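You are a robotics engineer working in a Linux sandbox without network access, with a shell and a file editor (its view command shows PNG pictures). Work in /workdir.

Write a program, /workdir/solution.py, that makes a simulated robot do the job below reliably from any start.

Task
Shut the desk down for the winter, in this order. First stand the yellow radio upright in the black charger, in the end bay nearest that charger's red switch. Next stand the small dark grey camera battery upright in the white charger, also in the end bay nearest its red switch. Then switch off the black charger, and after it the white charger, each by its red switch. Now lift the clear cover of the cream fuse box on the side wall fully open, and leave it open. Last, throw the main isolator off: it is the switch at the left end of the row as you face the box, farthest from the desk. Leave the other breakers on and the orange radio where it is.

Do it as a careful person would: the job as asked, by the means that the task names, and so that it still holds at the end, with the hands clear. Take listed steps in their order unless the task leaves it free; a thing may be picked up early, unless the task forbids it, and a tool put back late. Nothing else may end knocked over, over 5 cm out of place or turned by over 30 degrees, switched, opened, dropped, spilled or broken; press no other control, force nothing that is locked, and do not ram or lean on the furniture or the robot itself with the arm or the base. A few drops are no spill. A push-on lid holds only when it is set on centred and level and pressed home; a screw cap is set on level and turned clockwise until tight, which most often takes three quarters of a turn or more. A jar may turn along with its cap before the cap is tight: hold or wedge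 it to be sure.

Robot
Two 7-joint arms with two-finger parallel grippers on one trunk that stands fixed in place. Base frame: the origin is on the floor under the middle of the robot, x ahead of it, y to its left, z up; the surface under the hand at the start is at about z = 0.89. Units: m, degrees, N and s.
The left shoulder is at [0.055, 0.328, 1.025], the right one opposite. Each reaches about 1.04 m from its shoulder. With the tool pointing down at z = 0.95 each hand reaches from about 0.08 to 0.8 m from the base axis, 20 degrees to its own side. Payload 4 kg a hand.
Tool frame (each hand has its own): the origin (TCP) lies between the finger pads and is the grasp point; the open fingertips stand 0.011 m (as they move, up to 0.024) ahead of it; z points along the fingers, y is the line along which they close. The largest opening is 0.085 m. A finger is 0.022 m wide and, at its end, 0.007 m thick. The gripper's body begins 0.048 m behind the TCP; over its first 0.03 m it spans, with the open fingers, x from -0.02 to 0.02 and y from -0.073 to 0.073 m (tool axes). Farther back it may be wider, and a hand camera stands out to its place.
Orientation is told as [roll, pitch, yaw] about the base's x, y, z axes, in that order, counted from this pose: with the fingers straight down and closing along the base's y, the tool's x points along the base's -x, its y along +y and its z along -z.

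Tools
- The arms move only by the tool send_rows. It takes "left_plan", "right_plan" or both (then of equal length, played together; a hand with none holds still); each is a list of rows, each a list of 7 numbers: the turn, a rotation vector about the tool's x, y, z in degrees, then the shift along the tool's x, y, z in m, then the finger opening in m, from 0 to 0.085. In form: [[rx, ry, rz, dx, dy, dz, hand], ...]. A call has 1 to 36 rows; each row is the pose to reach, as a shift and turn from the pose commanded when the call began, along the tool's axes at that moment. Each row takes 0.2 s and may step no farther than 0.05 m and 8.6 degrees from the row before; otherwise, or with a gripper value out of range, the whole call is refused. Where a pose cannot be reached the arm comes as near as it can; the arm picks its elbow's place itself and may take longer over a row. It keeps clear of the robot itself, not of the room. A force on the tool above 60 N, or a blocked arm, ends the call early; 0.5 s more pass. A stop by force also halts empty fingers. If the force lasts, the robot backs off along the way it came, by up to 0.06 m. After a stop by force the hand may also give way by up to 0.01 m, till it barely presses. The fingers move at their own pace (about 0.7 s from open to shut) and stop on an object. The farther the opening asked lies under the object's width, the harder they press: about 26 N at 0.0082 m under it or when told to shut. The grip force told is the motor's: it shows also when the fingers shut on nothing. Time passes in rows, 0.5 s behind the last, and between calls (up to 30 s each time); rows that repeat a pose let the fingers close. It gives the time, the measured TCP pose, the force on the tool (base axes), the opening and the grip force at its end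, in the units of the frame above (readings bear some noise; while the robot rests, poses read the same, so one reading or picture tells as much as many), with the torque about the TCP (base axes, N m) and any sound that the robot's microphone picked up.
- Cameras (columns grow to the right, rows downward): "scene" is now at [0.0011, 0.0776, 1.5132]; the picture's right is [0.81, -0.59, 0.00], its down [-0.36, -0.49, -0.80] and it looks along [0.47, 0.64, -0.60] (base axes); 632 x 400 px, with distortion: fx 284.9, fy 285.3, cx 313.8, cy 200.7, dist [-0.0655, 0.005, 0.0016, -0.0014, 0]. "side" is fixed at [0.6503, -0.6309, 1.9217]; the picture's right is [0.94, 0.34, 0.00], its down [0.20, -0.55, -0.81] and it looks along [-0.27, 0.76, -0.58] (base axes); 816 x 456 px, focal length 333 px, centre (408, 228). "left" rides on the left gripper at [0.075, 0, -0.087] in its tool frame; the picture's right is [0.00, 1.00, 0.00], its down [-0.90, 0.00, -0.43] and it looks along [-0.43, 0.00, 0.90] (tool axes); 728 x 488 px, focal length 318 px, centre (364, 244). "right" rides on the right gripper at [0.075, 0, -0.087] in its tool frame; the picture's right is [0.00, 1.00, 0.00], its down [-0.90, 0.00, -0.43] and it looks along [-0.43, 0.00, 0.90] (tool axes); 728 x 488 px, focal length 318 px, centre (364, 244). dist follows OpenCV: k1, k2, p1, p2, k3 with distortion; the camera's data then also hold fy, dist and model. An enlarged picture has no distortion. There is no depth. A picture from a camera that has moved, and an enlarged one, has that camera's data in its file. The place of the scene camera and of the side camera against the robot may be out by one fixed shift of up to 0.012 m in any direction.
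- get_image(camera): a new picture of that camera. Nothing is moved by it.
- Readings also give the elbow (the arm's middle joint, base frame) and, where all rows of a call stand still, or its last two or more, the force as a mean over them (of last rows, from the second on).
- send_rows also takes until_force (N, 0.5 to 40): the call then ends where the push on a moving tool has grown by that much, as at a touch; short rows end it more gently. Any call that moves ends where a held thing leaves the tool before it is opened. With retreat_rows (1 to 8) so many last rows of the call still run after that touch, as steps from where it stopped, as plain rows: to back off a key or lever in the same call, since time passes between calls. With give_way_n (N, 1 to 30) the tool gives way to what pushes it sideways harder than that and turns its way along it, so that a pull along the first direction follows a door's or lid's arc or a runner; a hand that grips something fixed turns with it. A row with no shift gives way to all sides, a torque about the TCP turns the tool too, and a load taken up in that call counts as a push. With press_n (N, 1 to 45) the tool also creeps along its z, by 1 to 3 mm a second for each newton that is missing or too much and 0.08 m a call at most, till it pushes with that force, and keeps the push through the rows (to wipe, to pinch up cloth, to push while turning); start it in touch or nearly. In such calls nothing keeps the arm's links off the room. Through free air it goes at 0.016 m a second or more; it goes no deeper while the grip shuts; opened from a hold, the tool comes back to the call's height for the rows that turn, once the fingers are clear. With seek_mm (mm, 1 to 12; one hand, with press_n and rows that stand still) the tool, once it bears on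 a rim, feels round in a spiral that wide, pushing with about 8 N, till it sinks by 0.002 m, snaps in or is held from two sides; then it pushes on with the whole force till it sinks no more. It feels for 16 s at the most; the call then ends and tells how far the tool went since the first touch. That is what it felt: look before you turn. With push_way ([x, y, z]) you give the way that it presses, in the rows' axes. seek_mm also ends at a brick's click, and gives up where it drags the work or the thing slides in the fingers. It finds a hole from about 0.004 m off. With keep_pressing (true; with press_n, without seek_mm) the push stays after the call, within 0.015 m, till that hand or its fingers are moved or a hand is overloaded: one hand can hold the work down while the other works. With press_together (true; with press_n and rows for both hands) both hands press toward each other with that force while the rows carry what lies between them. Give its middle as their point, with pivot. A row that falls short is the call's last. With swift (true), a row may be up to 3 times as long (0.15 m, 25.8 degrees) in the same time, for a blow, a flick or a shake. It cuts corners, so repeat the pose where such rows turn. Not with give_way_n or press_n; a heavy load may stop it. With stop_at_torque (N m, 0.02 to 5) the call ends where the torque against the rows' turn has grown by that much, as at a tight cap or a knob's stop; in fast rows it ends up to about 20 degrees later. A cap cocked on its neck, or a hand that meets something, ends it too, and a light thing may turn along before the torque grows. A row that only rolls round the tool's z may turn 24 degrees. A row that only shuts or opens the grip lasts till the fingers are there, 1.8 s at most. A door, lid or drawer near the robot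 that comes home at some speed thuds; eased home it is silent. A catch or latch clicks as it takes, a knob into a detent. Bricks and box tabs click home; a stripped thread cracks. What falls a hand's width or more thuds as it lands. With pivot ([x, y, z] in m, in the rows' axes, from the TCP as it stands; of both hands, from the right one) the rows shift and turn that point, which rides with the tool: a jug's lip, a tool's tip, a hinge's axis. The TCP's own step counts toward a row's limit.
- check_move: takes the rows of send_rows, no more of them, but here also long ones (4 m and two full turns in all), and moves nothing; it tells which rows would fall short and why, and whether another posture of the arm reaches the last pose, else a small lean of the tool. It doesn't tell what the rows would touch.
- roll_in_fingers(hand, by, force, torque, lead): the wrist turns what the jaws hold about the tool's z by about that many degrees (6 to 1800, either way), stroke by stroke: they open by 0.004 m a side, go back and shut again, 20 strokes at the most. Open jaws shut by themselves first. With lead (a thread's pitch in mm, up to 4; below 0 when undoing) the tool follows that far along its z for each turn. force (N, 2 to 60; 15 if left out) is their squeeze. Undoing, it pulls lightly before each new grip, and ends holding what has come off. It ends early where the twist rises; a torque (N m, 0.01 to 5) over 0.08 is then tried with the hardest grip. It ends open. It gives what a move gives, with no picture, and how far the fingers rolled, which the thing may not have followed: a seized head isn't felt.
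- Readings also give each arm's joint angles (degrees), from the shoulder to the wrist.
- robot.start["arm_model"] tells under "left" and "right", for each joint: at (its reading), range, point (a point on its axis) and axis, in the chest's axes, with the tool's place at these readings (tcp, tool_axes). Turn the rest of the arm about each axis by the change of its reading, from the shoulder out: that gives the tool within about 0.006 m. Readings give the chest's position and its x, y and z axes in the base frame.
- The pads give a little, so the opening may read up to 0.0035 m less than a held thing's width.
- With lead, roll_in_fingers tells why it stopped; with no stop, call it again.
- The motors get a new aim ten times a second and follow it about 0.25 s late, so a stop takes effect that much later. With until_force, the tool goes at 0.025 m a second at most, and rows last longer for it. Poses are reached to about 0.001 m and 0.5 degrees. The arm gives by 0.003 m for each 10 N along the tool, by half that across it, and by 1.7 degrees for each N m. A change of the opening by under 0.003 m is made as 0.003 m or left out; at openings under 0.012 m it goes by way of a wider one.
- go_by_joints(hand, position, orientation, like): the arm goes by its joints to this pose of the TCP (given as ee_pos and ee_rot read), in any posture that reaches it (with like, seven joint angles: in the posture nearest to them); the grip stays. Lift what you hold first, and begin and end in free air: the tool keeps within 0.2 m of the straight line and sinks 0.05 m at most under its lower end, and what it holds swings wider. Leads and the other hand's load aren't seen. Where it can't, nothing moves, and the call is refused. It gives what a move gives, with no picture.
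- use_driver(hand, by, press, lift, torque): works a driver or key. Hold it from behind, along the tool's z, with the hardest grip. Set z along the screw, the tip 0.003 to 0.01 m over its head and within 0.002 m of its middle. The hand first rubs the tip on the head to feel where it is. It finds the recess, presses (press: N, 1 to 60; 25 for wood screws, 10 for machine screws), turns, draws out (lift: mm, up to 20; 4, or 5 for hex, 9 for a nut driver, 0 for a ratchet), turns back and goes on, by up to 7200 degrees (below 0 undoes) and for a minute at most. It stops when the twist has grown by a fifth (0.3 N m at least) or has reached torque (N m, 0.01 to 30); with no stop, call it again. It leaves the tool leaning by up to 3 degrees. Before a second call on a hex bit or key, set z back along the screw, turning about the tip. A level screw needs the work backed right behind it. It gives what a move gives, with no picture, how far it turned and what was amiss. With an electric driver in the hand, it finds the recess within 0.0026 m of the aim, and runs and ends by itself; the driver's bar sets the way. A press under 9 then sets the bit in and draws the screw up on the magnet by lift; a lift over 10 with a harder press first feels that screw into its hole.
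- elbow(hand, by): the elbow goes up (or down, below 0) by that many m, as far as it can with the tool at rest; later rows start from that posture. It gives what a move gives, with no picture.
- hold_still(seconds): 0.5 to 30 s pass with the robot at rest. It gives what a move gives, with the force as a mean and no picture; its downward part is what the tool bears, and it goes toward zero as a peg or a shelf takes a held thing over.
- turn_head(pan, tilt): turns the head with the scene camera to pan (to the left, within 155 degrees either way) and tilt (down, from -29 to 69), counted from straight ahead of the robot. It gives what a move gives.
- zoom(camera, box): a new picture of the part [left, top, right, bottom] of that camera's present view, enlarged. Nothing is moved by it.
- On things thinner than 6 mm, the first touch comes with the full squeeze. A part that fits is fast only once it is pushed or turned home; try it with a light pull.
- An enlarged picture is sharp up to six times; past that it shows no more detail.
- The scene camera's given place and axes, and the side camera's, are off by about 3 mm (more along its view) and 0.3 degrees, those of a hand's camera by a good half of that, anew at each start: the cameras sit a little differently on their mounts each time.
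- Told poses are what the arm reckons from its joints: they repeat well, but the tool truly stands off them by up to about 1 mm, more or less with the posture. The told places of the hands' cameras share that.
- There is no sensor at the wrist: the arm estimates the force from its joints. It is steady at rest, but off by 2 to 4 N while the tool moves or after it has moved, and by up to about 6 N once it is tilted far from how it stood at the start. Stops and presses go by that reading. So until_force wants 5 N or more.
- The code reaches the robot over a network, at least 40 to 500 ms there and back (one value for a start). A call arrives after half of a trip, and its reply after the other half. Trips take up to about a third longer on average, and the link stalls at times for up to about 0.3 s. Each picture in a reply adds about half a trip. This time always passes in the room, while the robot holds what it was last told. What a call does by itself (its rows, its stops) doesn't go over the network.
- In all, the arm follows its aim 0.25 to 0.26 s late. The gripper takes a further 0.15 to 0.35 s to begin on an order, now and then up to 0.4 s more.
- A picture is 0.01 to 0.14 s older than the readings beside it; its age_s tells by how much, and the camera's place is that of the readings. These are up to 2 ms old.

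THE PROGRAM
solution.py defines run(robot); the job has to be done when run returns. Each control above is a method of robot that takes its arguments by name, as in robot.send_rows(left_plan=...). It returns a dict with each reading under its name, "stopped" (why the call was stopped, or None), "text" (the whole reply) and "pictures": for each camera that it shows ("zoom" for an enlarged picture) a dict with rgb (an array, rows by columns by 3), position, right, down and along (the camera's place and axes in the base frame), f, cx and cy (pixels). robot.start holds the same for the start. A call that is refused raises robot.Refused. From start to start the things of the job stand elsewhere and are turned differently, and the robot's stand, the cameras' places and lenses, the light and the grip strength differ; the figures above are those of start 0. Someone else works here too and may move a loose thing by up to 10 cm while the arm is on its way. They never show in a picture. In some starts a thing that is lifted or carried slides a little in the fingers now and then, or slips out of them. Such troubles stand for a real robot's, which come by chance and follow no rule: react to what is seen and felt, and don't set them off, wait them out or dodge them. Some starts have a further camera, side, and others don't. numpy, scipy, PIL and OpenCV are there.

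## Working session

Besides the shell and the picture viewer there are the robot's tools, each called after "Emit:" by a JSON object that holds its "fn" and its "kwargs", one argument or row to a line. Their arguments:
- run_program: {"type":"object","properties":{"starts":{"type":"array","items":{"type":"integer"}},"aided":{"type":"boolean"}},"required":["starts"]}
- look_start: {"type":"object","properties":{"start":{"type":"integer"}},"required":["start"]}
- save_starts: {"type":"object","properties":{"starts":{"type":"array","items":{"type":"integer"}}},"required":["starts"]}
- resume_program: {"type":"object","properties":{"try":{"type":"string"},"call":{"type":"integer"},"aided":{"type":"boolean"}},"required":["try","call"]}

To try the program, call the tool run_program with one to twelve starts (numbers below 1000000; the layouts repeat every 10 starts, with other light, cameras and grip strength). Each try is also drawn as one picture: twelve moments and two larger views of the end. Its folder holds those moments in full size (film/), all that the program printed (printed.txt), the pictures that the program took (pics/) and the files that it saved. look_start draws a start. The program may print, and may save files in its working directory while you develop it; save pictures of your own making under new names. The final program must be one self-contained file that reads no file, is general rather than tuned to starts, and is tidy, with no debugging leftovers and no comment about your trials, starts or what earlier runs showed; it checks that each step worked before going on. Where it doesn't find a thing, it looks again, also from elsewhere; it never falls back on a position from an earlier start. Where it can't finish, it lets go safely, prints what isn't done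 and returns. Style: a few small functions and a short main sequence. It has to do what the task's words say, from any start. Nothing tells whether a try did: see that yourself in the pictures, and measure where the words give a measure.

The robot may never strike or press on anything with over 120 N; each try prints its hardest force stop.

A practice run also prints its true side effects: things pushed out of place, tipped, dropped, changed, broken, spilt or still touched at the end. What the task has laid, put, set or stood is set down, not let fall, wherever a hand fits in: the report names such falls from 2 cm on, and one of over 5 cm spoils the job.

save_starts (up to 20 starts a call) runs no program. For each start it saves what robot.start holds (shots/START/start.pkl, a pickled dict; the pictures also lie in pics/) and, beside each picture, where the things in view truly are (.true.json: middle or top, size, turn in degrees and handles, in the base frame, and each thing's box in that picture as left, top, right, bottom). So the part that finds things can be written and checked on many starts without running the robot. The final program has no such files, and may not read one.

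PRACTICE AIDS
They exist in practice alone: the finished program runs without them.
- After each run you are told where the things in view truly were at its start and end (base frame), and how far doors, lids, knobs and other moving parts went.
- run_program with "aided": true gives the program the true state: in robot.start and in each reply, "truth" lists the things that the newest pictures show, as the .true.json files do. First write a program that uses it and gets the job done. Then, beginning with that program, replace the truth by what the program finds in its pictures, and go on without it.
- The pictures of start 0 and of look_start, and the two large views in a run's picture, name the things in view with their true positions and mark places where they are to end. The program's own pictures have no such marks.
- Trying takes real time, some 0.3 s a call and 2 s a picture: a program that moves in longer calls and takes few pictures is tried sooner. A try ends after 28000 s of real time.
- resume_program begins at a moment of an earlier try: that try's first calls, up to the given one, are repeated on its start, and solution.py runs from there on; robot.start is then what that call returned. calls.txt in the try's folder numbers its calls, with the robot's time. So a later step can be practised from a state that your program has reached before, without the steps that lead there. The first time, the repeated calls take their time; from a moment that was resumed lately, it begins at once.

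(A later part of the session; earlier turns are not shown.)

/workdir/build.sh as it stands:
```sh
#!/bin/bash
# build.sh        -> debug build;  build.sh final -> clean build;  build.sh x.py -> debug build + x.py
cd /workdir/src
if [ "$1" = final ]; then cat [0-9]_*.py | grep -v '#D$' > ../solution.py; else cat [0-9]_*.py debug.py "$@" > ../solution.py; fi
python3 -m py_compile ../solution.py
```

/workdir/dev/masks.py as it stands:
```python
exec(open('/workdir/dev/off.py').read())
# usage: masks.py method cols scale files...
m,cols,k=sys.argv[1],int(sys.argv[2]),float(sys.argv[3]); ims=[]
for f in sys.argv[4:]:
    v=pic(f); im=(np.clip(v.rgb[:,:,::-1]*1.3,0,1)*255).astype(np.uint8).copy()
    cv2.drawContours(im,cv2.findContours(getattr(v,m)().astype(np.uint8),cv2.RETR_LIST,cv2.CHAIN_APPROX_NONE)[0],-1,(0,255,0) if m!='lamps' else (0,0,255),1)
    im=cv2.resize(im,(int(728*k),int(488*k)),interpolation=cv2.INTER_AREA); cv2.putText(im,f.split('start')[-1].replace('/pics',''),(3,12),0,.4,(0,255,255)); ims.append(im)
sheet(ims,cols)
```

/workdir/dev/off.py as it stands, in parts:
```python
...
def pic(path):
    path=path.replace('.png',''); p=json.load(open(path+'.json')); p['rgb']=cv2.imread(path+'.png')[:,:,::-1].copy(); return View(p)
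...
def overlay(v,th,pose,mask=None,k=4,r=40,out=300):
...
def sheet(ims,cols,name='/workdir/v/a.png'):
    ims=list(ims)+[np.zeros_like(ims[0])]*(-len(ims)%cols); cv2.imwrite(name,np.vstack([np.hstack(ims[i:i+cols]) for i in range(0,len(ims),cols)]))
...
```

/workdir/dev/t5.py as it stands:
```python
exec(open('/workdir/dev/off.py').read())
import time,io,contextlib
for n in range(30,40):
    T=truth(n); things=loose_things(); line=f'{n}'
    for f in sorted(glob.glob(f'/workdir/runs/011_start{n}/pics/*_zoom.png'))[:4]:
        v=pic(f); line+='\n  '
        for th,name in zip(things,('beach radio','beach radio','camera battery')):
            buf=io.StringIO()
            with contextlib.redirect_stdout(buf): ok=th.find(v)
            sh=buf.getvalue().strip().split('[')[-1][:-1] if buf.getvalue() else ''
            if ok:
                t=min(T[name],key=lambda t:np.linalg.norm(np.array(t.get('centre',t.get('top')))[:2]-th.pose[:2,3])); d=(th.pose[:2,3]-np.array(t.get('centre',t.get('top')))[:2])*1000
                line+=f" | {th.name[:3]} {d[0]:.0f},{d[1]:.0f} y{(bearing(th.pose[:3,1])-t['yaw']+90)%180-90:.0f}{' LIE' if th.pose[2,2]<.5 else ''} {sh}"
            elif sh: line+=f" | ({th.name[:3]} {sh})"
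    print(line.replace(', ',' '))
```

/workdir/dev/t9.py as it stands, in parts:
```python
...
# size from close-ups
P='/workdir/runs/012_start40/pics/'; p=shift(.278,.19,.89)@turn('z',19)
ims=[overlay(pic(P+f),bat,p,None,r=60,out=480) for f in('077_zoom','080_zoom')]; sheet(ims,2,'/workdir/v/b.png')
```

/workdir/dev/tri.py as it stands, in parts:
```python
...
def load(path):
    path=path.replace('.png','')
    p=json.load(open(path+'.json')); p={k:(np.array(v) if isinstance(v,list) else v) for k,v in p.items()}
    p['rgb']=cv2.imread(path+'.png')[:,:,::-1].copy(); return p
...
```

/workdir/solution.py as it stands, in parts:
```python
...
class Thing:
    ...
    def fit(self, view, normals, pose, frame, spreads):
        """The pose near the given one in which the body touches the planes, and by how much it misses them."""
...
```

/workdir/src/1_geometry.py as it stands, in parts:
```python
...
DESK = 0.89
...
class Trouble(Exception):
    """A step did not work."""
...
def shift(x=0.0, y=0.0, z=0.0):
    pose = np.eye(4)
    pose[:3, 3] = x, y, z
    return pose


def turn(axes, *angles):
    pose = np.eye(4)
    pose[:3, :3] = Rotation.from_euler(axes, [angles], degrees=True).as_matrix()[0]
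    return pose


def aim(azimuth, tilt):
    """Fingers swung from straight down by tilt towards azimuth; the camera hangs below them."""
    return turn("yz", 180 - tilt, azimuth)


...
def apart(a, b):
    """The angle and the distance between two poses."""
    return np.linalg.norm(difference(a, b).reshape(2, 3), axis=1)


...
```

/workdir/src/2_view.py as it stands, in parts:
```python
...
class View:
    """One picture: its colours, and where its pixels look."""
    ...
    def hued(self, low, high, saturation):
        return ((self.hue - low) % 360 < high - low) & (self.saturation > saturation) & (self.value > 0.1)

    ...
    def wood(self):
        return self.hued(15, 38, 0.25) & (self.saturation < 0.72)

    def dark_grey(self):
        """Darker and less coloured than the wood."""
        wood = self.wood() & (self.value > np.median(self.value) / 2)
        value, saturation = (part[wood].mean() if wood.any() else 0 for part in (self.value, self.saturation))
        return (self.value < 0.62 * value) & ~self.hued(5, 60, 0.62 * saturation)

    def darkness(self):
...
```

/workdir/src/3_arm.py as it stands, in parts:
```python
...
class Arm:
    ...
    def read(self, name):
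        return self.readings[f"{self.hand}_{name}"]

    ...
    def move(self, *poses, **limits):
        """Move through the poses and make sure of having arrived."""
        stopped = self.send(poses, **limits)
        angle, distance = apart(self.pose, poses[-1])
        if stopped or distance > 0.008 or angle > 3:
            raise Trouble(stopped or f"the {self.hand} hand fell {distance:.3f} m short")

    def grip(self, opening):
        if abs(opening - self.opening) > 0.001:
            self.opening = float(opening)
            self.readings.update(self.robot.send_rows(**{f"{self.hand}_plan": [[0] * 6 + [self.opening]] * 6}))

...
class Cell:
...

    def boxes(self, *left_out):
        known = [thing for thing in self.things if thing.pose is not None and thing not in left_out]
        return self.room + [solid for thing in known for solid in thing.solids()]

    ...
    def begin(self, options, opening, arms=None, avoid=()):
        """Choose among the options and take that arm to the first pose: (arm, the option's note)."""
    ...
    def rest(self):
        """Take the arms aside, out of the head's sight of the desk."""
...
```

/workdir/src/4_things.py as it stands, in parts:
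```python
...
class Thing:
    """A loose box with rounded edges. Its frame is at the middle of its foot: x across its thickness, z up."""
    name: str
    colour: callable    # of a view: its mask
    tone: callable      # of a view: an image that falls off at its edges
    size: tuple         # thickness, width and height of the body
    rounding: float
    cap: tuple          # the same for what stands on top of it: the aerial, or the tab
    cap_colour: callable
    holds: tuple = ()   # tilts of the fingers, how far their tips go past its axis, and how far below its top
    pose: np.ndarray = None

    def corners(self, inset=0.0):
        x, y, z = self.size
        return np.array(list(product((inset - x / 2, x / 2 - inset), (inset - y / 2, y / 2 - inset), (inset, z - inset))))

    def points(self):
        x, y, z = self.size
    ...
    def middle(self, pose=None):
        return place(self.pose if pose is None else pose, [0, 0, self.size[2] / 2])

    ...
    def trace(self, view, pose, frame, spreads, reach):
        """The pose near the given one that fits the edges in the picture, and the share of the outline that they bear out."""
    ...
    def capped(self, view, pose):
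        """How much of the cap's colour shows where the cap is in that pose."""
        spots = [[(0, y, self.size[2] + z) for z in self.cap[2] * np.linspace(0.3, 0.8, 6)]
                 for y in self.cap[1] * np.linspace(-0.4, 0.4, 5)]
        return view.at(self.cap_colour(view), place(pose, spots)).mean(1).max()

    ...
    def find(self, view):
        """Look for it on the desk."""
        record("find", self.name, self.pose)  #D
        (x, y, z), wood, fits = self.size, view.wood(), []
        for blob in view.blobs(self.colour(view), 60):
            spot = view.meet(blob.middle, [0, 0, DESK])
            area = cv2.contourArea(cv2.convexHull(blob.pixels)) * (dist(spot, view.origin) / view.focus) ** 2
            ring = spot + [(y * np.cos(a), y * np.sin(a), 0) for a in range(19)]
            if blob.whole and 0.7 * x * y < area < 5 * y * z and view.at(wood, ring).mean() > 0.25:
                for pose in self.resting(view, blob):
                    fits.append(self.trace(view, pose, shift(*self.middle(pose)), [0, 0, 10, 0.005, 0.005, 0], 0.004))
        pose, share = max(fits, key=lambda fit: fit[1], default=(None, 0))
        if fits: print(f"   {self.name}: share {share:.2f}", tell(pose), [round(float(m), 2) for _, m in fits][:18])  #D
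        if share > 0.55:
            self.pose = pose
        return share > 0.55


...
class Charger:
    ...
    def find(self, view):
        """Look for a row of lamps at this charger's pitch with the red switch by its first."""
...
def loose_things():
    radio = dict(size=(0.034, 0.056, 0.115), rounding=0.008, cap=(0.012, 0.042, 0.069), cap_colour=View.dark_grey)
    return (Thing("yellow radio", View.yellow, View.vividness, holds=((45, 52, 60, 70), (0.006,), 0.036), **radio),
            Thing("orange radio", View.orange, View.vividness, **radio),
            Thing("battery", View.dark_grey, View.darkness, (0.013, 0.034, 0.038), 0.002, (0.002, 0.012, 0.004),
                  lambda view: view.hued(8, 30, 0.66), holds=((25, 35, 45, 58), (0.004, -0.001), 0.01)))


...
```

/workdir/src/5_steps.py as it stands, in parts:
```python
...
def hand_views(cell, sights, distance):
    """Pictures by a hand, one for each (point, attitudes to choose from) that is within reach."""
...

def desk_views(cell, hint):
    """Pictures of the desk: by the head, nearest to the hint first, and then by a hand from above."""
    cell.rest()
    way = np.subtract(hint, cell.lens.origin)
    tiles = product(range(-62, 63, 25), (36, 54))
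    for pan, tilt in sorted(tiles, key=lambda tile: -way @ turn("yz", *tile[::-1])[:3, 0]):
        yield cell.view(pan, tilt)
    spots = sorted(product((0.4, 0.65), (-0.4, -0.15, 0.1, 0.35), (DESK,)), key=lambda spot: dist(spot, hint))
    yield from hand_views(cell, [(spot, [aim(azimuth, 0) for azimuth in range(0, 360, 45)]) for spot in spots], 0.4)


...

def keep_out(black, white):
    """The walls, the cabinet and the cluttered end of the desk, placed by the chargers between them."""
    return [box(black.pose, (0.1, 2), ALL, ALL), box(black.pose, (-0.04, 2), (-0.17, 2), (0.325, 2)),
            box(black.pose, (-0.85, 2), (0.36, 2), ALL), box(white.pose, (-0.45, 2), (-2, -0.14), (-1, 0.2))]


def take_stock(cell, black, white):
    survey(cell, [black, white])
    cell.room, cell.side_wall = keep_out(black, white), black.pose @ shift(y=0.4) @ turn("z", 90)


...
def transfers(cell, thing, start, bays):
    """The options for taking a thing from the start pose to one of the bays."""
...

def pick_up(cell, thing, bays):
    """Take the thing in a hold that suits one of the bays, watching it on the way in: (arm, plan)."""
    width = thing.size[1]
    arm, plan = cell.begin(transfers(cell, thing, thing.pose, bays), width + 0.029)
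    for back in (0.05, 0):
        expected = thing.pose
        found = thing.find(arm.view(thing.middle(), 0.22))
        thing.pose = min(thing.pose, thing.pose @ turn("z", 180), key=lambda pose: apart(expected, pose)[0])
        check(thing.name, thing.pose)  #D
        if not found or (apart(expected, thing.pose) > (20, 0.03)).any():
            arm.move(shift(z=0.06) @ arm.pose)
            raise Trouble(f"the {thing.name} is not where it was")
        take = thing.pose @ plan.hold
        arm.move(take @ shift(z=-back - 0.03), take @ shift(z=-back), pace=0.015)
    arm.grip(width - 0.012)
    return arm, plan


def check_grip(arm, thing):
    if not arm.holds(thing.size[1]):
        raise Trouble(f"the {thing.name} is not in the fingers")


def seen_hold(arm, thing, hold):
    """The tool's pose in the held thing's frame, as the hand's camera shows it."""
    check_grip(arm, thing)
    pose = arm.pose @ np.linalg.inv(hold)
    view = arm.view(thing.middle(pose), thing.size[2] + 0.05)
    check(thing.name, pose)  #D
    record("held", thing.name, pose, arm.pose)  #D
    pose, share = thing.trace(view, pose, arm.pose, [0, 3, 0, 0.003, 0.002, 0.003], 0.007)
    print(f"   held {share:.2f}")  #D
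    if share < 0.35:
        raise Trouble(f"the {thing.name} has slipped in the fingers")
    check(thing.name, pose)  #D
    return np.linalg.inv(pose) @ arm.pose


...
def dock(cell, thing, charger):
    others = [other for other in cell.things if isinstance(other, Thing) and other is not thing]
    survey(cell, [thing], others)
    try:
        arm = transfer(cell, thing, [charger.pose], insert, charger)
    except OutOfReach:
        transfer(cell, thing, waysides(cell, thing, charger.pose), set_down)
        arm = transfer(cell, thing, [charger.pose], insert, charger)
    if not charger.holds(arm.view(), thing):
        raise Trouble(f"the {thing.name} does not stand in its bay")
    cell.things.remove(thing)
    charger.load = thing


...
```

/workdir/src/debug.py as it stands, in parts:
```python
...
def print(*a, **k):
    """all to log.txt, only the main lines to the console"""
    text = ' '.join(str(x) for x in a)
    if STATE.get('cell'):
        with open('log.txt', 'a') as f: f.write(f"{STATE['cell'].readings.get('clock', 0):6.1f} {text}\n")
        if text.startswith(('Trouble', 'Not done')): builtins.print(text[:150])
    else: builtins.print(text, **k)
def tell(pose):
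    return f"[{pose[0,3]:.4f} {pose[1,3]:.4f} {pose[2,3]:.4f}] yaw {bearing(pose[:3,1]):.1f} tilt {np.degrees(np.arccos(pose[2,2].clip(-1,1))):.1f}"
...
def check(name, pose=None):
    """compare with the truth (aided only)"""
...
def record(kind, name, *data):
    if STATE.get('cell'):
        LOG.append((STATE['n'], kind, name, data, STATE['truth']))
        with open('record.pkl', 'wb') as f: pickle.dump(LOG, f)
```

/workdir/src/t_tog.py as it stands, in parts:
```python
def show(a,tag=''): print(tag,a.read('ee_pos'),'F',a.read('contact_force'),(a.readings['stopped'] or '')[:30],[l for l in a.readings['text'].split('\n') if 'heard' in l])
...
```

View /workdir/v/a.png

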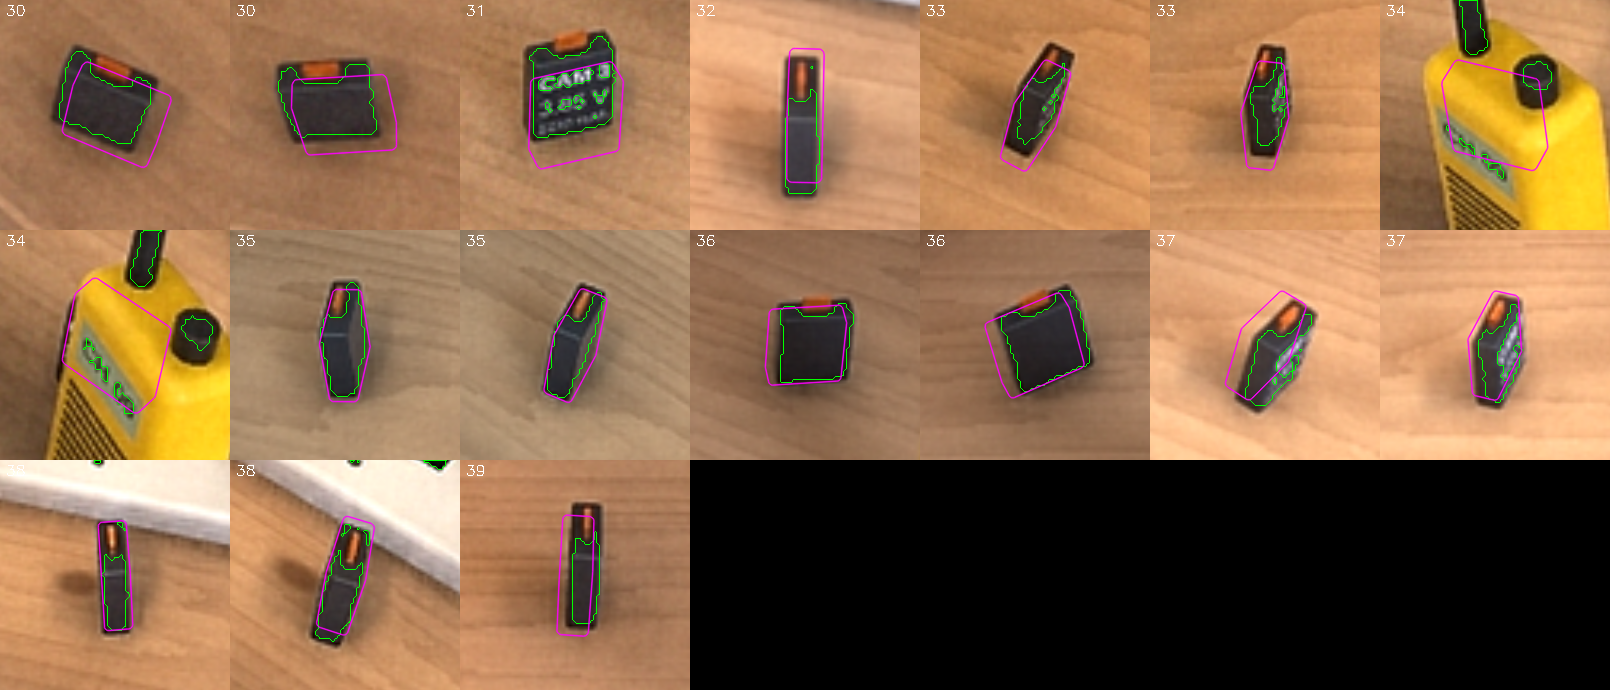

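View /workdir/v/b.png

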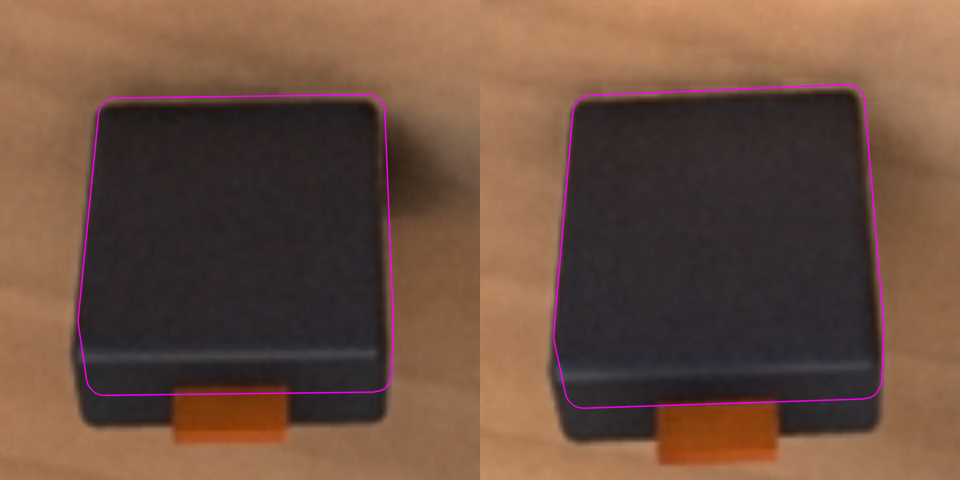

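```bash
cd /workdir; python3 - <<'EOF'
p='/workdir/src/2_view.py'; s=open(p).read()
s=s.replace('''        value, saturation = (part[wood].mean() if wood.any() else 0 for part in (self.value, self.saturation))
        return (self.value < 0.62 * value) & ~self.hued(5, 60, 0.62 * saturation)
''','''        value, chroma = (part / (part[wood].mean() if wood.any() else 1e-3)
                         for part in (self.value + 0.01, self.value * self.saturation + 0.01))
        return (value < 0.65) & (chroma < 0.5) & (value + chroma < 1)
''')
open(p,'w').write(s)
p='/workdir/src/4_things.py'; s=open(p).read()
s=s.replace("(0.013, 0.034, 0.038), 0.002, (0.002, 0.012, 0.004)","(0.013, 0.034, 0.042), 0.002, (0.002, 0.013, 0.006)")
s=s.replace("(0.004, -0.001), 0.01)","(0.004, -0.001), 0.014)")
open(p,'w').write(s)
EOF
python3 dev/t5.py | sed 's/| yel[^|]*//; s/| ora[^|]*//' | tr -d '\n' | sed 's/\(3[0-9]\)  /\n\1/g; s/  */ /g'; echo; cat > dev/t10.py <<'EOF'
exec(open('/workdir/dev/off.py').read())
P='/workdir/runs/012_start40/pics/'; yel,ora,bat=loose_things()
for f in('077','080','105','108'):
    bat.find(pic(P+f+'_zoom'))
for f in('043','046'): yel.find(pic(P+f+'_zoom'))
ims=[]
for f in('086','114','138','162'):
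    v=pic(P+f+'_zoom'); p=shift(.623,.077,.955)@turn('z',180)
    for dx in(0,.004,-.004):
        q,s=bat.trace(v,shift(dx,0,dx)@p,shift(.62,.077,.99),[0,3,0,.003,.002,.003],.007); print(f,tell(q),round(s,2))
    ims.append(overlay(v,bat,q,None,r=200,out=400))
sheet(ims,4)
EOF
python3 dev/t10.py
```

```text
30 | bat 0,7 y3 0.89 0.3 0.49 0.62 | bat 3,7 y2 0.76 0.24 0.55 0.7
31 | bat 13,-2 y1 0.91 0.62 0.51 | bat 11,-5 y1 0.91 0.74 0.51 0.42 0.42 | (bat 0.31) | (bat 0.29 0.33 0.41)
32 | bat -8,0 y1 1.0 1.0 | (bat 0.4 0.51) | (bat 0.36)
33 | bat 6,-5 y1 1.0 0.94 | bat 5,-6 y2 0.96 0.86 | bat 5,-5 y2 0.4 0.96 0.85 | bat 6,-4 y1 0.36 0.95 0.91
34 | bat -375,56 y6 LIE 0.51 0.71 
35 | bat 2,1 y1 0.91 0.82 | bat 23,11 y6 LIE 0.62 0.69 | bat 22,9 y5 LIE 0.7 0.72 | bat 1,-0 y1 0.96 0.86
36 | bat -2,-3 y-6 0.89 0.79 0.47 | bat -3,-4 y-4 0.9 0.86 0.51 0.5 0.44 | bat -2,-4 y-4 0.39 0.89 0.86 0.53 | bat -2,-3 y-3 0.91 0.84 0.47 0.28
37 | bat -8,0 y2 0.97 0.91 | bat -6,3 y2 0.88 0.76 0.44 | bat -3,1 y2 0.39 0.38 0.94 0.75 | bat -6,-0 y2 0.35 0.96 0.79 0.39
38 | bat -18,-6 y-1 LIE 0.99 1.0 | bat -8,-2 y-2 1.0 1.0 | bat -7,-4 y-2 0.31 0.36 1.0 1.0 | bat -2,-2 y-1 1.0 1.0
39 | bat -0,-5 y-1 1.0 1.0 | (bat 0.31) | (bat 0.31 0.33)
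   battery: share 0.97 [0.2792 0.1898 0.8900] yaw -70.0 tilt 0.0 [0.97, 0.42, 0.38]
   battery: share 0.94 [0.2790 0.1900 0.8900] yaw -70.9 tilt 0.0 [0.94, 0.34]
   battery: share 1.00 [0.2820 0.1894 0.8900] yaw 109.6 tilt 0.0 [1.0, 0.36, 0.34]
   battery: share 0.94 [0.2820 0.1897 0.8900] yaw -70.8 tilt 0.0 [0.94, 0.61, 0.33]
   yellow radio: share 0.91 [0.4374 0.3070 0.8900] yaw -130.3 tilt 0.0 [0.91]
   yellow radio: share 0.83 [0.4372 0.3070 0.8900] yaw 49.9 tilt 0.0 [0.83]
086 [0.6123 0.0815 0.9543] yaw -90.0 tilt 0.2 0.95
086 [0.6071 0.0822 0.9586] yaw -90.0 tilt 4.4 0.6
086 [0.6124 0.0815 0.9542] yaw -90.0 tilt 0.1 0.92
114 [0.6110 0.0815 0.9546] yaw -90.0 tilt 0.3 0.92
114 [0.6048 0.0824 0.9598] yaw -90.0 tilt 3.4 0.59
114 [0.6111 0.0815 0.9545] yaw -90.0 tilt 0.4 0.9
138 [0.6106 0.0815 0.9539] yaw -90.0 tilt 0.5 0.91
138 [0.6080 0.0820 0.9798] yaw -90.0 tilt 23.2 0.34
138 [0.6107 0.0815 0.9539] yaw -90.0 tilt 0.0 0.91
162 [0.6123 0.0829 0.9533] yaw -90.0 tilt 1.5 0.94
162 [0.6504 0.0739 0.9587] yaw -90.0 tilt 7.8 0.21
162 [0.6123 0.0829 0.9533] yaw -90.0 tilt 1.3 0.91
```

View /workdir/v/a.png

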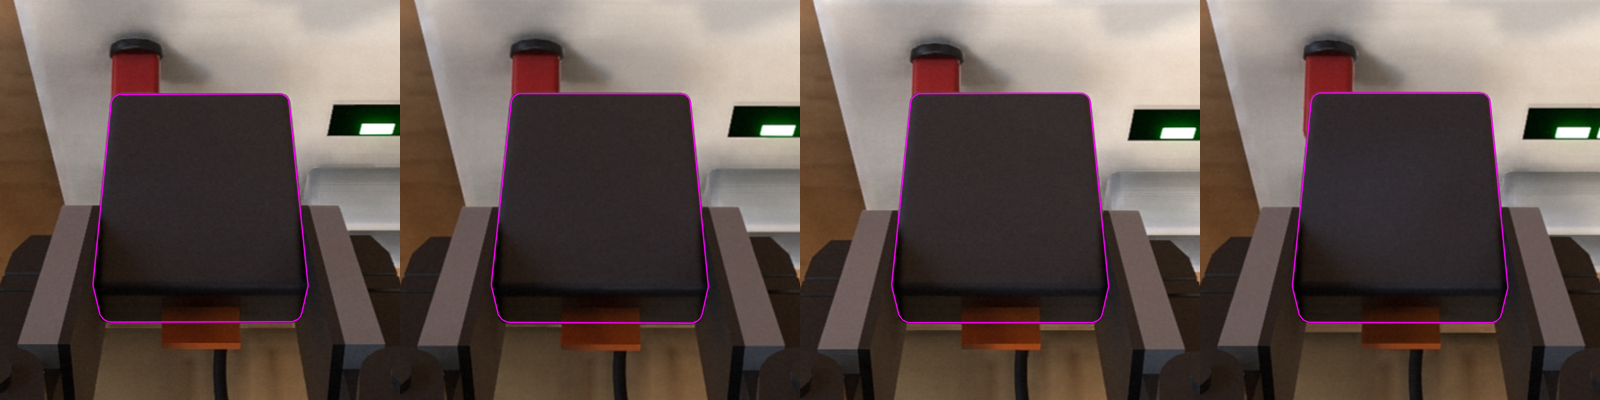

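```bash
cd /workdir; python3 - <<'EOF'
p='/workdir/src/4_things.py'; s=open(p).read()
s=s.replace('''                    fits.append(self.trace(view, pose, shift(*self.middle(pose)), [0, 0, 10, 0.005, 0.005, 0], 0.004))
        pose, share = max(fits, key=lambda fit: fit[1], default=(None, 0))
        if fits: print(f"   {self.name}: share {share:.2f}", tell(pose), [round(float(m), 2) for _, m in fits][:18])  #D
        if share > 0.55:
            self.pose = pose
        return share > 0.55
''','''                    pose, share = self.trace(view, pose, shift(*self.middle(pose)), [0, 0, 10, 0.005, 0.005, 0], 0.004)
                    fits.append((share * (0.65 + 0.1 * pose[2, 2] + 0.25 * self.capped(view, pose)), pose))
        score, pose = max(fits, key=lambda fit: fit[0], default=(0, None))
        if fits: print(f"   {self.name}: score {score:.2f}", tell(pose), sorted(round(float(m), 2) for m, _ in fits)[::-1][:4])  #D
        if score > self.least_score:
            self.pose = pose
        return score > self.least_score
''')
s=s.replace('''    holds: tuple = ()''','''    least_score: float
    holds: tuple = ()''')
s=s.replace("cap_colour=View.dark_grey)","cap_colour=View.dark_grey,\n                 least_score=0.45)")
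s=s.replace("lambda view: view.hued(8, 30, 0.66), holds","lambda view: view.hued(5, 28, 0.6), 0.6, holds")
open(p,'w').write(s)

p='/workdir/src/5_steps.py'; s=open(p).read()
i=s.index('def desk_views'); j=s.index('def keep_out')
s=s[:i]+'''def desk_views(cell, hints):
    """Pictures of the desk: by the head and then by a hand from above, nearest to the hints first."""
    def remoteness(spot):
        return min(dist(spot, hint) for hint in hints)

    def seen_spot(pan, tilt):
        way = turn("yz", tilt, pan)[:3, 0]
        return cell.lens.origin + way * (DESK - cell.lens.origin[2]) / way[2]

    cell.rest()
    for tile in sorted(product(range(-62, 63, 25), (36, 54)), key=lambda tile: remoteness(seen_spot(*tile))):
        yield cell.view(*tile)
    spots = sorted(product((0.4, 0.65), (-0.4, -0.15, 0.1, 0.35), (DESK,)), key=remoteness)
    yield from hand_views(cell, [(spot, [aim(azimuth, 0) for azimuth in range(0, 360, 45)]) for spot in spots], 0.4)


def survey(cell, needed, others):
    """Find the needed things afresh, and the others if they show."""
    missing = [*needed, *others]
    hints = [thing.pose[:3, 3] for thing in missing if thing.pose is not None]
    for view in desk_views(cell, hints or [(0.7, 0, DESK)]):
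        missing = [thing for thing in missing if not thing.find(view)]
        if not missing:
            return
    if missing[0] in needed:
        raise Trouble(f"the {missing[0].name} is nowhere to be seen")


'''+s[j:]
s=s.replace('''    survey(cell, [black, white])
''','''    survey(cell, [black, white], cell.loose())
''')
s=s.replace('''    others = [other for other in cell.things if isinstance(other, Thing) and other is not thing]
    survey(cell, [thing], others)
''','''    survey(cell, [thing], cell.loose(thing))
''')
i=s.index('def pick_up'); j=s.index('def check_grip')
s=s[:i]+'''def approach(arm, thing, hold):
    """Go in to the thing with the open hand, watching it on the way; tells whether it stayed as expected."""
    for back in (0.045, 0):
        expected = thing.pose
        found = thing.find(arm.view(thing.middle(), 0.2)) or thing.find(arm.view())
        thing.pose = min(thing.pose, thing.pose @ turn("z", 180), key=lambda pose: apart(expected, pose)[0])
        check(thing.name, thing.pose)  #D
        if not found or (apart(expected, thing.pose) > (20, 0.03)).any():
            arm.move(shift(z=0.06) @ arm.pose)
            if not found:
                raise Trouble(f"the {thing.name} is not where it was")
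            print("Trouble (minor): moved")  #D
            return False
        take = thing.pose @ hold
        arm.move(take @ shift(z=-back - 0.035), take @ shift(z=-back), pace=0.015)
    return True


def pick_up(cell, thing, bays):
    """Take the thing in a hold that suits one of the bays: (arm, plan)."""
    for _ in range(3):
        arm, plan = cell.begin(transfers(cell, thing, thing.pose, bays), thing.size[1] + 0.029)
        if approach(arm, thing, plan.hold):
            arm.grip(thing.size[1] - 0.012)
            return arm, plan
    raise Trouble(f"the {thing.name} keeps moving")


'''+s[j:]
s=s.replace("if share < 0.35:","if share < 0.45:")
open(p,'w').write(s)
p='/workdir/src/3_arm.py'; s=open(p).read()
s=s.replace('''    def boxes(self, *left_out):''','''    def loose(self, *left_out):
        return [thing for thing in self.things if isinstance(thing, Thing) and thing not in left_out]

    def boxes(self, *left_out):''')
open(p,'w').write(s)
EOF
python3 dev/t5.py | tr -d '\n' | sed 's/\(3[0-9]\)  /\n\1/g; s/  */ /g' | sed -E 's/ -?[0-9]+,-?[0-9]+ y-?[0-9]+//g'; ./build.sh
```

```text
30 | yel 0.49 0.46 0.28 | ora 0.77 0.51 0.28 | yel 0.63 0.33 0.27 | ora 0.8 0.46 0.26 | yel 0.61 0.32 0.28 | bat 0.89 0.41 0.37 0.2 | yel 0.51 0.41 0.24 | ora 0.63 | bat 0.76 0.45 0.41 0.15
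31 | yel 0.66 0.55 | ora 0.81 | bat 0.91 0.56 0.
33 | bat 0.91 0.66 0.33 0.
32 | (bat 0.2) | (bat 0.27 0.24 0.19)
32 | yel 0.94 0.32 0.22 | bat 1.0 0.9 | yel 0.96 0.31 0.22 | ora 0.73 | (bat 0.33 0.3) | (bat 0.24)
33 | yel 0.86 | ora 0.74 | bat 1.0 0.8 | yel 0.87 | ora 0.86 | bat 0.96 0.56 | bat 0.96 0.55 0.26 | bat 0.95 0.73 0.24
34 | ora 0.83 0.46 0.25 | yel 0.77 0.42 0.24 | (bat 0.46 0.38) | yel 0.74 0.4 0.2
35 | yel 0.94 0.22 0.13 | ora 0.86 | bat 0.91 0.54 | yel 0.94 0.37 0.21 | ora 0.81 | bat 0.62 0.45 | bat 0.7 0.47 | yel 0.7 0.38 0.22 | bat 0.96 0.56
36 | yel 0.86 0.35 0.24 | ora 0.76 | bat 0.89 0.71 0.
31 | yel 0.84 0.36 0.23 | ora 0.84 | bat 0.9 0.78 0.38 0.
33 | yel 0.79 0.39 0.25 | bat 0.89 0.76 0.34 0.25 | yel 0.77 0.35 0.22 | bat 0.91 0.7 0.31 0.18
37 | yel 0.93 0.2 0.14 | ora 0.73 | bat 0.97 0.59 | yel 0.9 0.24 0.16 | ora 0.76 | bat 0.88 0.5 0.
33 | yel 0.86 0.4 0.2 | bat 0.94 0.49 0.28 0.25 | yel 0.79 0.35 0.22 | bat 0.96 0.51 0.29 0.23
38 | bat 0.95 0.88 | yel 0.93 0.42 0.23 | ora 0.79 0.23 | bat 1.0 0.9 | yel 0.91 0.42 0.22 | bat 1.0 0.9 0.24 0.23 | yel 0.93 0.39 0.22 | bat 0.97 0.89
39 | yel 0.91 0.32 0.22 | ora 0.71 | yel 0.87 0.29 0.2 | bat 1.0 0.9 | (bat 0.2) | (bat 0.24 0.2)
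```

Emit:
{"fn": "run_program", "kwargs": {
  "starts": [41,42,44],
  "aided": true
}}

```text
start 41: the program ran to its end; ended at 240 s after 71 calls; force stops 0; side effects: none; picture: runs/013_start41/film.png
truly, at the start (base frame, m): beach radio middle [0.677, -0.077, 0.982], turned -16.0 degrees; radio charger slot four top [0.948, -0.393, 0.915], turned -135.0 degrees; camera battery middle [0.635, -0.236, 0.911], turned -87.0 degrees; camera battery charger slot four top [0.689, -0.651, 0.915], turned -135.0 degrees; radio charger switch middle [0.89, -0.367, 0.922], turned to 50.0 degrees (shut 0.0, open 50.0); camera battery charger switch middle [0.64, -0.617, 0.922], turned to 50.0 degrees (shut 0.0, open 50.0); fuse box cover middle [0.796, 0.301, 1.407], turned to -0.0 degrees (shut 0.0, open 100.0); fuse box main breaker middle [0.725, 0.394, 1.431], turned to 28.0 degrees (shut -28.0, open 28.0); lesson card middle [0.366, -0.479, 0.89], turned -131.0 degrees; rubber stamp middle [0.239, -0.663, 0.929], turned -135.0 degrees
truly, at the end (base frame, m): beach radio middle [0.677, -0.077, 0.982], turned -16.0 degrees; radio charger slot four top [0.948, -0.393, 0.915], turned -135.0 degrees; camera battery middle [0.635, -0.236, 0.911], turned -87.0 degrees; camera battery charger slot four top [0.689, -0.651, 0.915], turned -135.0 degrees; camera battery charger switch middle [0.64, -0.617, 0.922], turned to 50.0 degrees (shut 0.0, open 50.0); fuse box cover middle [0.796, 0.301, 1.407], turned to -0.0 degrees (shut 0.0, open 100.0); fuse box main breaker middle [0.725, 0.394, 1.431], turned to 28.0 degrees (shut -28.0, open 28.0); beach radio middle [0.847, -0.182, 0.982], turned -140.0 degrees; keys drawer of the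 desk middle [0.834, -0.18, 0.743], slid to 0.0 (shut 0.0, open 0.42); radio charger middle [1.024, -0.289, 0.911], turned -135.0 degrees
truly, parts that move: radio charger switch turns from 0 (shut) to 50 (open) degrees: 50 at the start, 50 to 50 on the way, 50 at the end; camera battery charger switch turns from 0 (shut) to 50 (open) degrees: 50 at the start, 50 to 50 on the way, 50 at the end; fuse box cover turns from 0 (shut) to 100 (open) degrees: -0 at the start, -0 to -0 on the way, -0 at the end; fuse box main breaker turns from -28 (shut) to 28 (open) degrees: 28 at the start, 28 to 28 on the way, 28 at the end; lantern switch turns from 0 (shut) to 50 (open) degrees: -0 at the start, -0 to -0 on the way, -0 at the end; lantern crank turns from 0 (shut) to 360 (open) degrees: 0 at the start, 0 to 0 on the way, 0 at the end; bands drawer of the desk slides from 0 (shut) to 420 (open) mm: 0 at the start, 0 to 0 on the way, 0 at the end; keys drawer of the desk slides from 0 (shut) to 420 (open) mm: 0 at the start, 0 to 0 on the way, 0 at the end
Trouble: the yellow radio is not where it was.
Trouble: the yellow radio is not where it was.
Trouble: the yellow radio is not where it was.
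Trouble: the yellow radio is not where it was.
Trouble: the yellow radio is not where it was.
Not done: stand the yellow radio in the black charger.
Not done: stand the battery in the white charger.
Not done: switch off the black charger.
Not done: switch off the white charger.
Not done: open the fuse box.
Not done: throw the main isolator off.

start 42: the program ran to its end; ended at 118 s after 64 calls; force stops 0; side effects: none; picture: runs/013_start42/film.png
truly, at the start (base frame, m): beach radio middle [0.567, 0.442, 0.982], turned 97.0 degrees; radio charger slot four top [0.798, 0.543, 0.915], turned -90.0 degrees; camera battery middle [0.619, 0.168, 0.911], turned -167.0 degrees; camera battery charger slot four top [0.798, 0.177, 0.915], turned -90.0 degrees; radio charger switch middle [0.739, 0.52, 0.922], turned to 50.0 degrees (shut 0.0, open 50.0); camera battery charger switch middle [0.739, 0.166, 0.922], turned to 50.0 degrees (shut 0.0, open 50.0); fuse box cover middle [0.2, 0.925, 1.407], turned to -0.0 degrees (shut 0.0, open 100.0); fuse box main breaker middle [0.084, 0.941, 1.431], turned to 28.0 degrees (shut -28.0, open 28.0); brass token middle [0.512, -0.42, 0.895], turned -91.0 degrees; brass token middle [0.513, -0.456, 0.895], turned -89.0 degrees; rubber stamp middle [0.488, -0.15, 0.929], turned -90.0 degrees; brass token middle [0.549, -0.42, 0.895], turned -88.0 degrees; small pot for sun cream middle [0.588, -0.28, 0.923], turned 61.0 degrees; brass token middle [0.513, -0.492, 0.895], turned -88.0 degrees; brass token middle [0.549, -0.456, 0.895], turned -87.0 degrees; brass token middle [0.585, -0.42, 0.895], turned -94.0 degrees
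truly, at the end (base frame, m): beach radio middle [0.567, 0.442, 0.982], turned 97.0 degrees; radio charger slot four top [0.798, 0.543, 0.915], turned -90.0 degrees; camera battery middle [0.619, 0.168, 0.911], turned -167.0 degrees; camera battery charger slot four top [0.798, 0.177, 0.915], turned -90.0 degrees; radio charger switch middle [0.739, 0.52, 0.922], turned to 50.0 degrees (shut 0.0, open 50.0); camera battery charger switch middle [0.739, 0.166, 0.922], turned to 50.0 degrees (shut 0.0, open 50.0); fuse box cover middle [0.2, 0.925, 1.407], turned to -0.0 degrees (shut 0.0, open 100.0); fuse box main breaker middle [0.084, 0.941, 1.431], turned to 28.0 degrees (shut -28.0, open 28.0); beach radio middle [0.578, 0.62, 0.982], turned -95.0 degrees; camera battery charger middle [0.778, 0.27, 0.911], turned -90.0 degrees; keys drawer of the desk middle [0.567, 0.612, 0.743], slid to 0.0 (shut 0.0, open 0.42); radio charger middle [0.778, 0.67, 0.911], turned -90.0 degrees; lesson card middle [0.448, 0.07, 0.89], turned -86.0 degrees; radio charger plug middle [0.938, 0.6, 1.03], turned -90.0 degrees; radio charger cord middle [0.903, 0.619, 0.922]
truly, parts that move: radio charger switch turns from 0 (shut) to 50 (open) degrees: 50 at the start, 50 to 50 on the way, 50 at the end; camera battery charger switch turns from 0 (shut) to 50 (open) degrees: 50 at the start, 50 to 50 on the way, 50 at the end; fuse box cover turns from 0 (shut) to 100 (open) degrees: -0 at the start, -0 to -0 on the way, -0 at the end; fuse box main breaker turns from -28 (shut) to 28 (open) degrees: 28 at the start, 28 to 28 on the way, 28 at the end; fuse box sockets breaker turns from -28 (shut) to 28 (open) degrees: 28 at the start, 28 to 28 on the way, 28 at the end; fuse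 box lights breaker turns from -28 (shut) to 28 (open) degrees: 28 at the start, 28 to 28 on the way, 28 at the end; fuse box oven breaker turns from -28 (shut) to 28 (open) degrees: 28 at the start, 28 to 28 on the way, 28 at the end; keys drawer of the desk slides from 0 (shut) to 420 (open) mm: 0 at the start, 0 to 0 on the way, 0 at the end
Trouble: the yellow radio is not where it was.
Trouble: the yellow radio is not where it was.
Trouble: the yellow radio is not where it was.
Trouble: the yellow radio is not where it was.
Trouble: the yellow radio is not where it was.
Not done: stand the yellow radio in the black charger.
Not done: stand the battery in the white charger.
Not done: switch off the black charger.
Not done: switch off the white charger.
Not done: open the fuse box.
Not done: throw the main isolator off.

start 44: the program ran to its end; ended at 410 s after 213 calls; force stops 0; side effects: none; picture: runs/013_start44/film.png
truly, at the start (base frame, m): beach radio middle [0.467, 0.261, 0.982], turned -116.0 degrees; radio charger slot four top [0.698, 0.443, 0.915], turned -90.0 degrees; camera battery middle [0.517, 0.3, 0.911], turned -92.0 degrees; camera battery charger slot four top [0.698, 0.077, 0.915], turned -90.0 degrees; radio charger switch middle [0.639, 0.42, 0.922], turned to 50.0 degrees (shut 0.0, open 50.0); camera battery charger switch middle [0.639, 0.066, 0.922], turned to 50.0 degrees (shut 0.0, open 50.0); fuse box cover middle [0.1, 0.825, 1.407], turned to -0.0 degrees (shut 0.0, open 100.0); fuse box main breaker middle [-0.016, 0.841, 1.431], turned to 28.0 degrees (shut -28.0, open 28.0); rubber stamp middle [0.388, -0.25, 0.929], turned -90.0 degrees; small pot for sun cream middle [0.488, -0.38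, 0.923], turned 61.0 degrees; beach radio middle [0.478, 0.52, 0.982], turned -95.0 degrees; lantern crank middle [0.628, -0.194, 1.061], turned to 0.0 degrees (shut 0.0, open 360.0); brass token middle [0.412, -0.52, 0.895], turned -91.0 degrees; brass token middle [0.449, -0.52, 0.895], turned -88.0 degrees; brass token middle [0.485, -0.52, 0.895], turned -94.0 degrees; brass token middle [0.413, -0.556, 0.895], turned -89.0 degrees
truly, at the end (base frame, m): beach radio middle [0.467, 0.261, 0.982], turned -116.0 degrees; radio charger slot four top [0.698, 0.443, 0.915], turned -90.0 degrees; camera battery middle [0.517, 0.3, 0.911], turned -92.0 degrees; camera battery charger slot four top [0.698, 0.077, 0.915], turned -90.0 degrees; radio charger switch middle [0.639, 0.42, 0.922], turned to 50.0 degrees (shut 0.0, open 50.0); camera battery charger switch middle [0.639, 0.066, 0.922], turned to 50.0 degrees (shut 0.0, open 50.0); fuse box cover middle [0.1, 0.825, 1.407], turned to -0.0 degrees (shut 0.0, open 100.0); beach radio middle [0.478, 0.52, 0.982], turned -95.0 degrees; small pot for sun cream middle [0.488, -0.38, 0.923], turned 61.0 degrees; brass token middle [0.412, -0.52, 0.895], turned -91.0 degrees; brass token middle [0.449, -0.52, 0.895], turned -88.0 degrees; brass token middle [0.413, -0.556, 0.895], turned -89.0 degrees; rubber stamp middle [0.388, -0.25, 0.929], turned -90.0 degrees; brass token middle [0.485, -0.52, 0.895], turned -94.0 degrees; camera battery charger middle [0.678, 0.17, 0.911], turned -90.0 degrees; brass token middle [0.449, -0.556, 0.895], turned -87.0 degrees
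truly, parts that move: radio charger switch turns from 0 (shut) to 50 (open) degrees: 50 at the start, 50 to 50 on the way, 50 at the end; camera battery charger switch turns from 0 (shut) to 50 (open) degrees: 50 at the start, 50 to 50 on the way, 50 at the end; fuse box cover turns from 0 (shut) to 100 (open) degrees: -0 at the start, -0 to -0 on the way, -0 at the end; fuse box main breaker turns from -28 (shut) to 28 (open) degrees: 28 at the start, 28 to 28 on the way, 28 at the end; lantern crank turns from 0 (shut) to 360 (open) degrees: 0 at the start, 0 to 0 on the way, 0 at the end; fuse box oven breaker turns from -28 (shut) to 28 (open) degrees: 28 at the start, 28 to 28 on the way, 28 at the end; fuse box sockets breaker turns from -28 (shut) to 28 (open) degrees: 28 at the start, 28 to 28 on the way, 28 at the end; fuse box lights breaker turns from -28 (shut) to 28 (open) degrees: 28 at the start, 28 to 28 on the way, 28 at the end
Trouble: the yellow radio is not where it was.
Trouble: the yellow radio is not where it was.
Trouble: the yellow radio is not where it was.
Trouble: the yellow radio is not where it was.
Trouble: the yellow radio is not where it was.
Not done: stand the yellow radio in the black charger.
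Not done: stand the battery in the white charger.
Not done: switch off the black charger.
Not done: switch off the white charger.
Not done: open the fuse box.
Not done: throw the main isolator off.
```

```bash
cd /workdir; for n in 41 42 44; do grep -v "lamps" runs/013_start$n/log.txt | cut -c1-130 | head -24; done; cat > dev/rec.py <<'EOF'
exec(open('/workdir/dev/sim.py').read())
def records(run):
    import os
    d=glob.glob(f'/workdir/runs/{run}')[0]; files=sorted(glob.glob(d+'/pics/*_zoom.png'))
    if not os.path.exists(d+'/record.pkl'): return []
    return [(files[n],kind,name,data,truth) for n,kind,name,data,truth in pickle.load(open(d+'/record.pkl','rb')) if n<len(files)]
EOF
python3 - <<'EOF'
exec(open('/workdir/dev/rec.py').read())
fs=[]
for n in(41,42,44):
    r=[x for x in records(f'013_start{n}') if x[2]=='yellow radio' and pic(x[0]).origin[2]<1.3]
    fs+=[x[0] for x in r[:3]]
import os; os.system('python3 /workdir/dev/masks.py yellow 3 0.7 '+' '.join(fs))
EOF
```

```text
   0.0    plan left e0 cost 1.7 own 0.0/0.0 of 8
  10.2    plan right e0 cost 2.3 own 0.0/0.0 of 8
  24.9    yellow radio: score 0.68 [0.6669 -0.0833 0.8900] yaw 167.8 tilt 0.0 [0.68, 0.5]
  24.9    battery: score 0.24 [0.4134 -0.0317 0.9070] yaw -119.9 tilt 90.0 [0.24]
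  27.6    battery: score 0.90 [0.6207 -0.2416 0.8900] yaw 92.9 tilt 0.0 [0.9, 0.59, 0.33, 0.28]
  30.1    orange radio: score 0.81 [0.8329 -0.1899 0.8900] yaw 39.8 tilt 0.0 [0.81]
  47.4    plan left e0 cost 1.4 own 0.0/0.0 of 8
  59.5    plan right e0 cost 1.4 own 0.2/0.0 of 8
  65.4    plan left e0 cost 0.9 own 0.2/0.0 of 8
  75.9    plan right e0 cost 1.0 own 0.2/0.0 of 8
  79.9 Done: find the chargers.
  79.9    plan left e0 cost 1.2 own 0.0/0.0 of 8
  88.0    plan right e0 cost 1.0 own 0.0/0.0 of 8
  93.9    yellow radio: score 0.73 [0.6615 -0.0802 0.8900] yaw 170.1 tilt 0.0 [0.73, 0.58]
  93.9    orange radio: score 0.74 [0.8300 -0.1875 0.8900] yaw 40.6 tilt 0.0 [0.74]
  93.9    battery: score 0.89 [0.6187 -0.2406 0.8900] yaw 92.5 tilt 0.0 [0.89, 0.59, 0.32]
  93.9    plan right e3 cost 11.6 own 6.3/4.6 of 3
 113.0    off by [ 4. -0.  7. -0. -4. -3.  1.]
 113.0       = yellow radio err [-5.8 14.7  0. ] yaw 6.1 tilt 0.0/0 foot 0.89
 115.4 Trouble: the yellow radio is not where it was.
 115.4    plan right e1 cost 2.6 own 0.0/0.0 of 8
 126.0    off by [14. -1. 12.  1.  1. -0. -1.]
 127.4    yellow radio: score 0.69 [0.6616 -0.0802 0.8900] yaw 170.2 tilt 0.0 [0.69, 0.55]
 127.4    orange radio: score 0.79 [0.8299 -0.1875 0.8900] yaw 40.6 tilt 0.0 [0.79]
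   0.0    plan left e0 cost 1.0 own 0.0/0.0 of 8
   3.8    plan right e0 cost 2.4 own 0.0/0.0 of 8
  10.1    battery: score 0.96 [0.6151 0.1711 0.8900] yaw 15.8 tilt 0.0 [0.96, 0.88]
  17.2    yellow radio: score 0.93 [0.5643 0.4398 0.8900] yaw 96.9 tilt 0.0 [0.93]
  31.3    orange radio: score 0.81 [0.5762 0.6141 0.8900] yaw 86.1 tilt 0.0 [0.81]
  31.3 Done: find the chargers.
  33.5    yellow radio: score 0.94 [0.5664 0.4381 0.8900] yaw -81.3 tilt 0.0 [0.94]
  33.5    orange radio: score 0.79 [0.5763 0.6144 0.8900] yaw 85.7 tilt 0.0 [0.79]
  33.5    battery: score 1.00 [0.6189 0.1659 0.8900] yaw 11.1 tilt 0.0 [1.0, 0.9]
  33.5    plan left e0 cost 4.5 own 2.3/2.3 of 12
  39.4    yellow radio: score 0.73 [0.5653 0.4408 0.8900] yaw 97.2 tilt 0.0 [0.73]
  39.4       = yellow radio err [1.8 1.  0. ] yaw 0.2 tilt 0.0/0 foot 0.89
  42.1       = yellow radio err [1.8 1.  0. ] yaw 0.2 tilt 0.0/0 foot 0.89
  44.6 Trouble: the yellow radio is not where it was.
  44.6    plan left e0 cost 1.3 own 0.0/0.0 of 8
  50.7    yellow radio: score 0.94 [0.5662 0.4380 0.8900] yaw -82.2 tilt 0.0 [0.94]
  50.7    orange radio: score 0.84 [0.5761 0.6142 0.8900] yaw 85.6 tilt 0.0 [0.84]
  50.7    battery: score 0.99 [0.6191 0.1659 0.8900] yaw -168.6 tilt 0.0 [0.99, 0.9]
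  50.7    plan left e0 cost 4.3 own 2.3/2.3 of 12
  57.6    yellow radio: score 0.71 [0.5656 0.4411 0.8900] yaw 97.4 tilt 0.0 [0.71]
  57.6       = yellow radio err [1.5 0.7 0. ] yaw 0.4 tilt 0.0/0 foot 0.89
  60.4       = yellow radio err [1.5 0.7 0. ] yaw 0.4 tilt 0.0/0 foot 0.89
  63.2 Trouble: the yellow radio is not where it was.
  63.2    plan left e0 cost 1.3 own 0.0/0.0 of 8
   0.0    plan left e0 cost 1.3 own 0.0/0.0 of 8
   4.0    plan right e0 cost 2.4 own 0.0/0.0 of 8
   8.9    off by [ 6. -0.  6.  0.  0. -0. -1.]
  14.8    yellow radio: score 0.86 [0.4722 0.2603 0.8900] yaw 67.2 tilt 0.0 [0.86, 0.35, 0.23]
  18.9    battery: score 0.26 [0.2066 -0.4820 0.9070] yaw 73.1 tilt 90.0 [0.26, 0.17]
  23.2    battery: score 0.46 [0.1547 0.3561 0.9070] yaw 94.9 tilt 90.0 [0.46, 0.38]
  28.6    orange radio: score 0.93 [0.4820 0.5176 0.8900] yaw 86.1 tilt 0.0 [0.93, 0.41, 0.26]
  31.5    plan left e0 cost 3.0 own 0.2/0.0 of 8
  43.2    plan right e0 cost 2.3 own 0.4/0.0 of 8
  49.6    battery: score 0.26 [0.3995 -0.2619 0.8900] yaw -121.8 tilt 0.0 [0.26, 0.26, 0.15, 0.08]
  49.6    plan left e0 cost 1.6 own 0.2/0.0 of 8
  61.1    off by [-3. -6.  6. -0. -6. -2.  8.]
  61.1    plan right e0 cost 1.1 own 0.2/0.0 of 8
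  65.2 Done: find the chargers.
  65.2    plan left e0 cost 1.1 own 0.0/0.0 of 8
  71.2    plan right e0 cost 1.0 own 0.0/0.0 of 8
  76.9    yellow radio: score 0.86 [0.4722 0.2605 0.8900] yaw 67.2 tilt 0.0 [0.86, 0.39, 0.22]
  78.7    battery: score 0.43 [0.1548 0.3563 0.9070] yaw 94.8 tilt 90.0 [0.43, 0.39]
  80.4    orange radio: score 0.93 [0.4821 0.5176 0.8900] yaw 86.0 tilt 0.0 [0.93, 0.46, 0.28]
  84.4    battery: score 0.21 [0.7117 -0.0834 0.9070] yaw 91.9 tilt 90.0 [0.21, 0.2]
  86.4    battery: score 0.23 [0.1943 -0.5213 0.9070] yaw -107.3 tilt 90.0 [0.23, 0.13]
  94.5    plan left e0 cost 1.2 own 0.2/0.0 of 8
 100.5    plan left e0 cost 1.2 own 0.0/0.0 of 8
 105.5    plan right e0 cost 1.7 own 0.4/0.0 of 8
```

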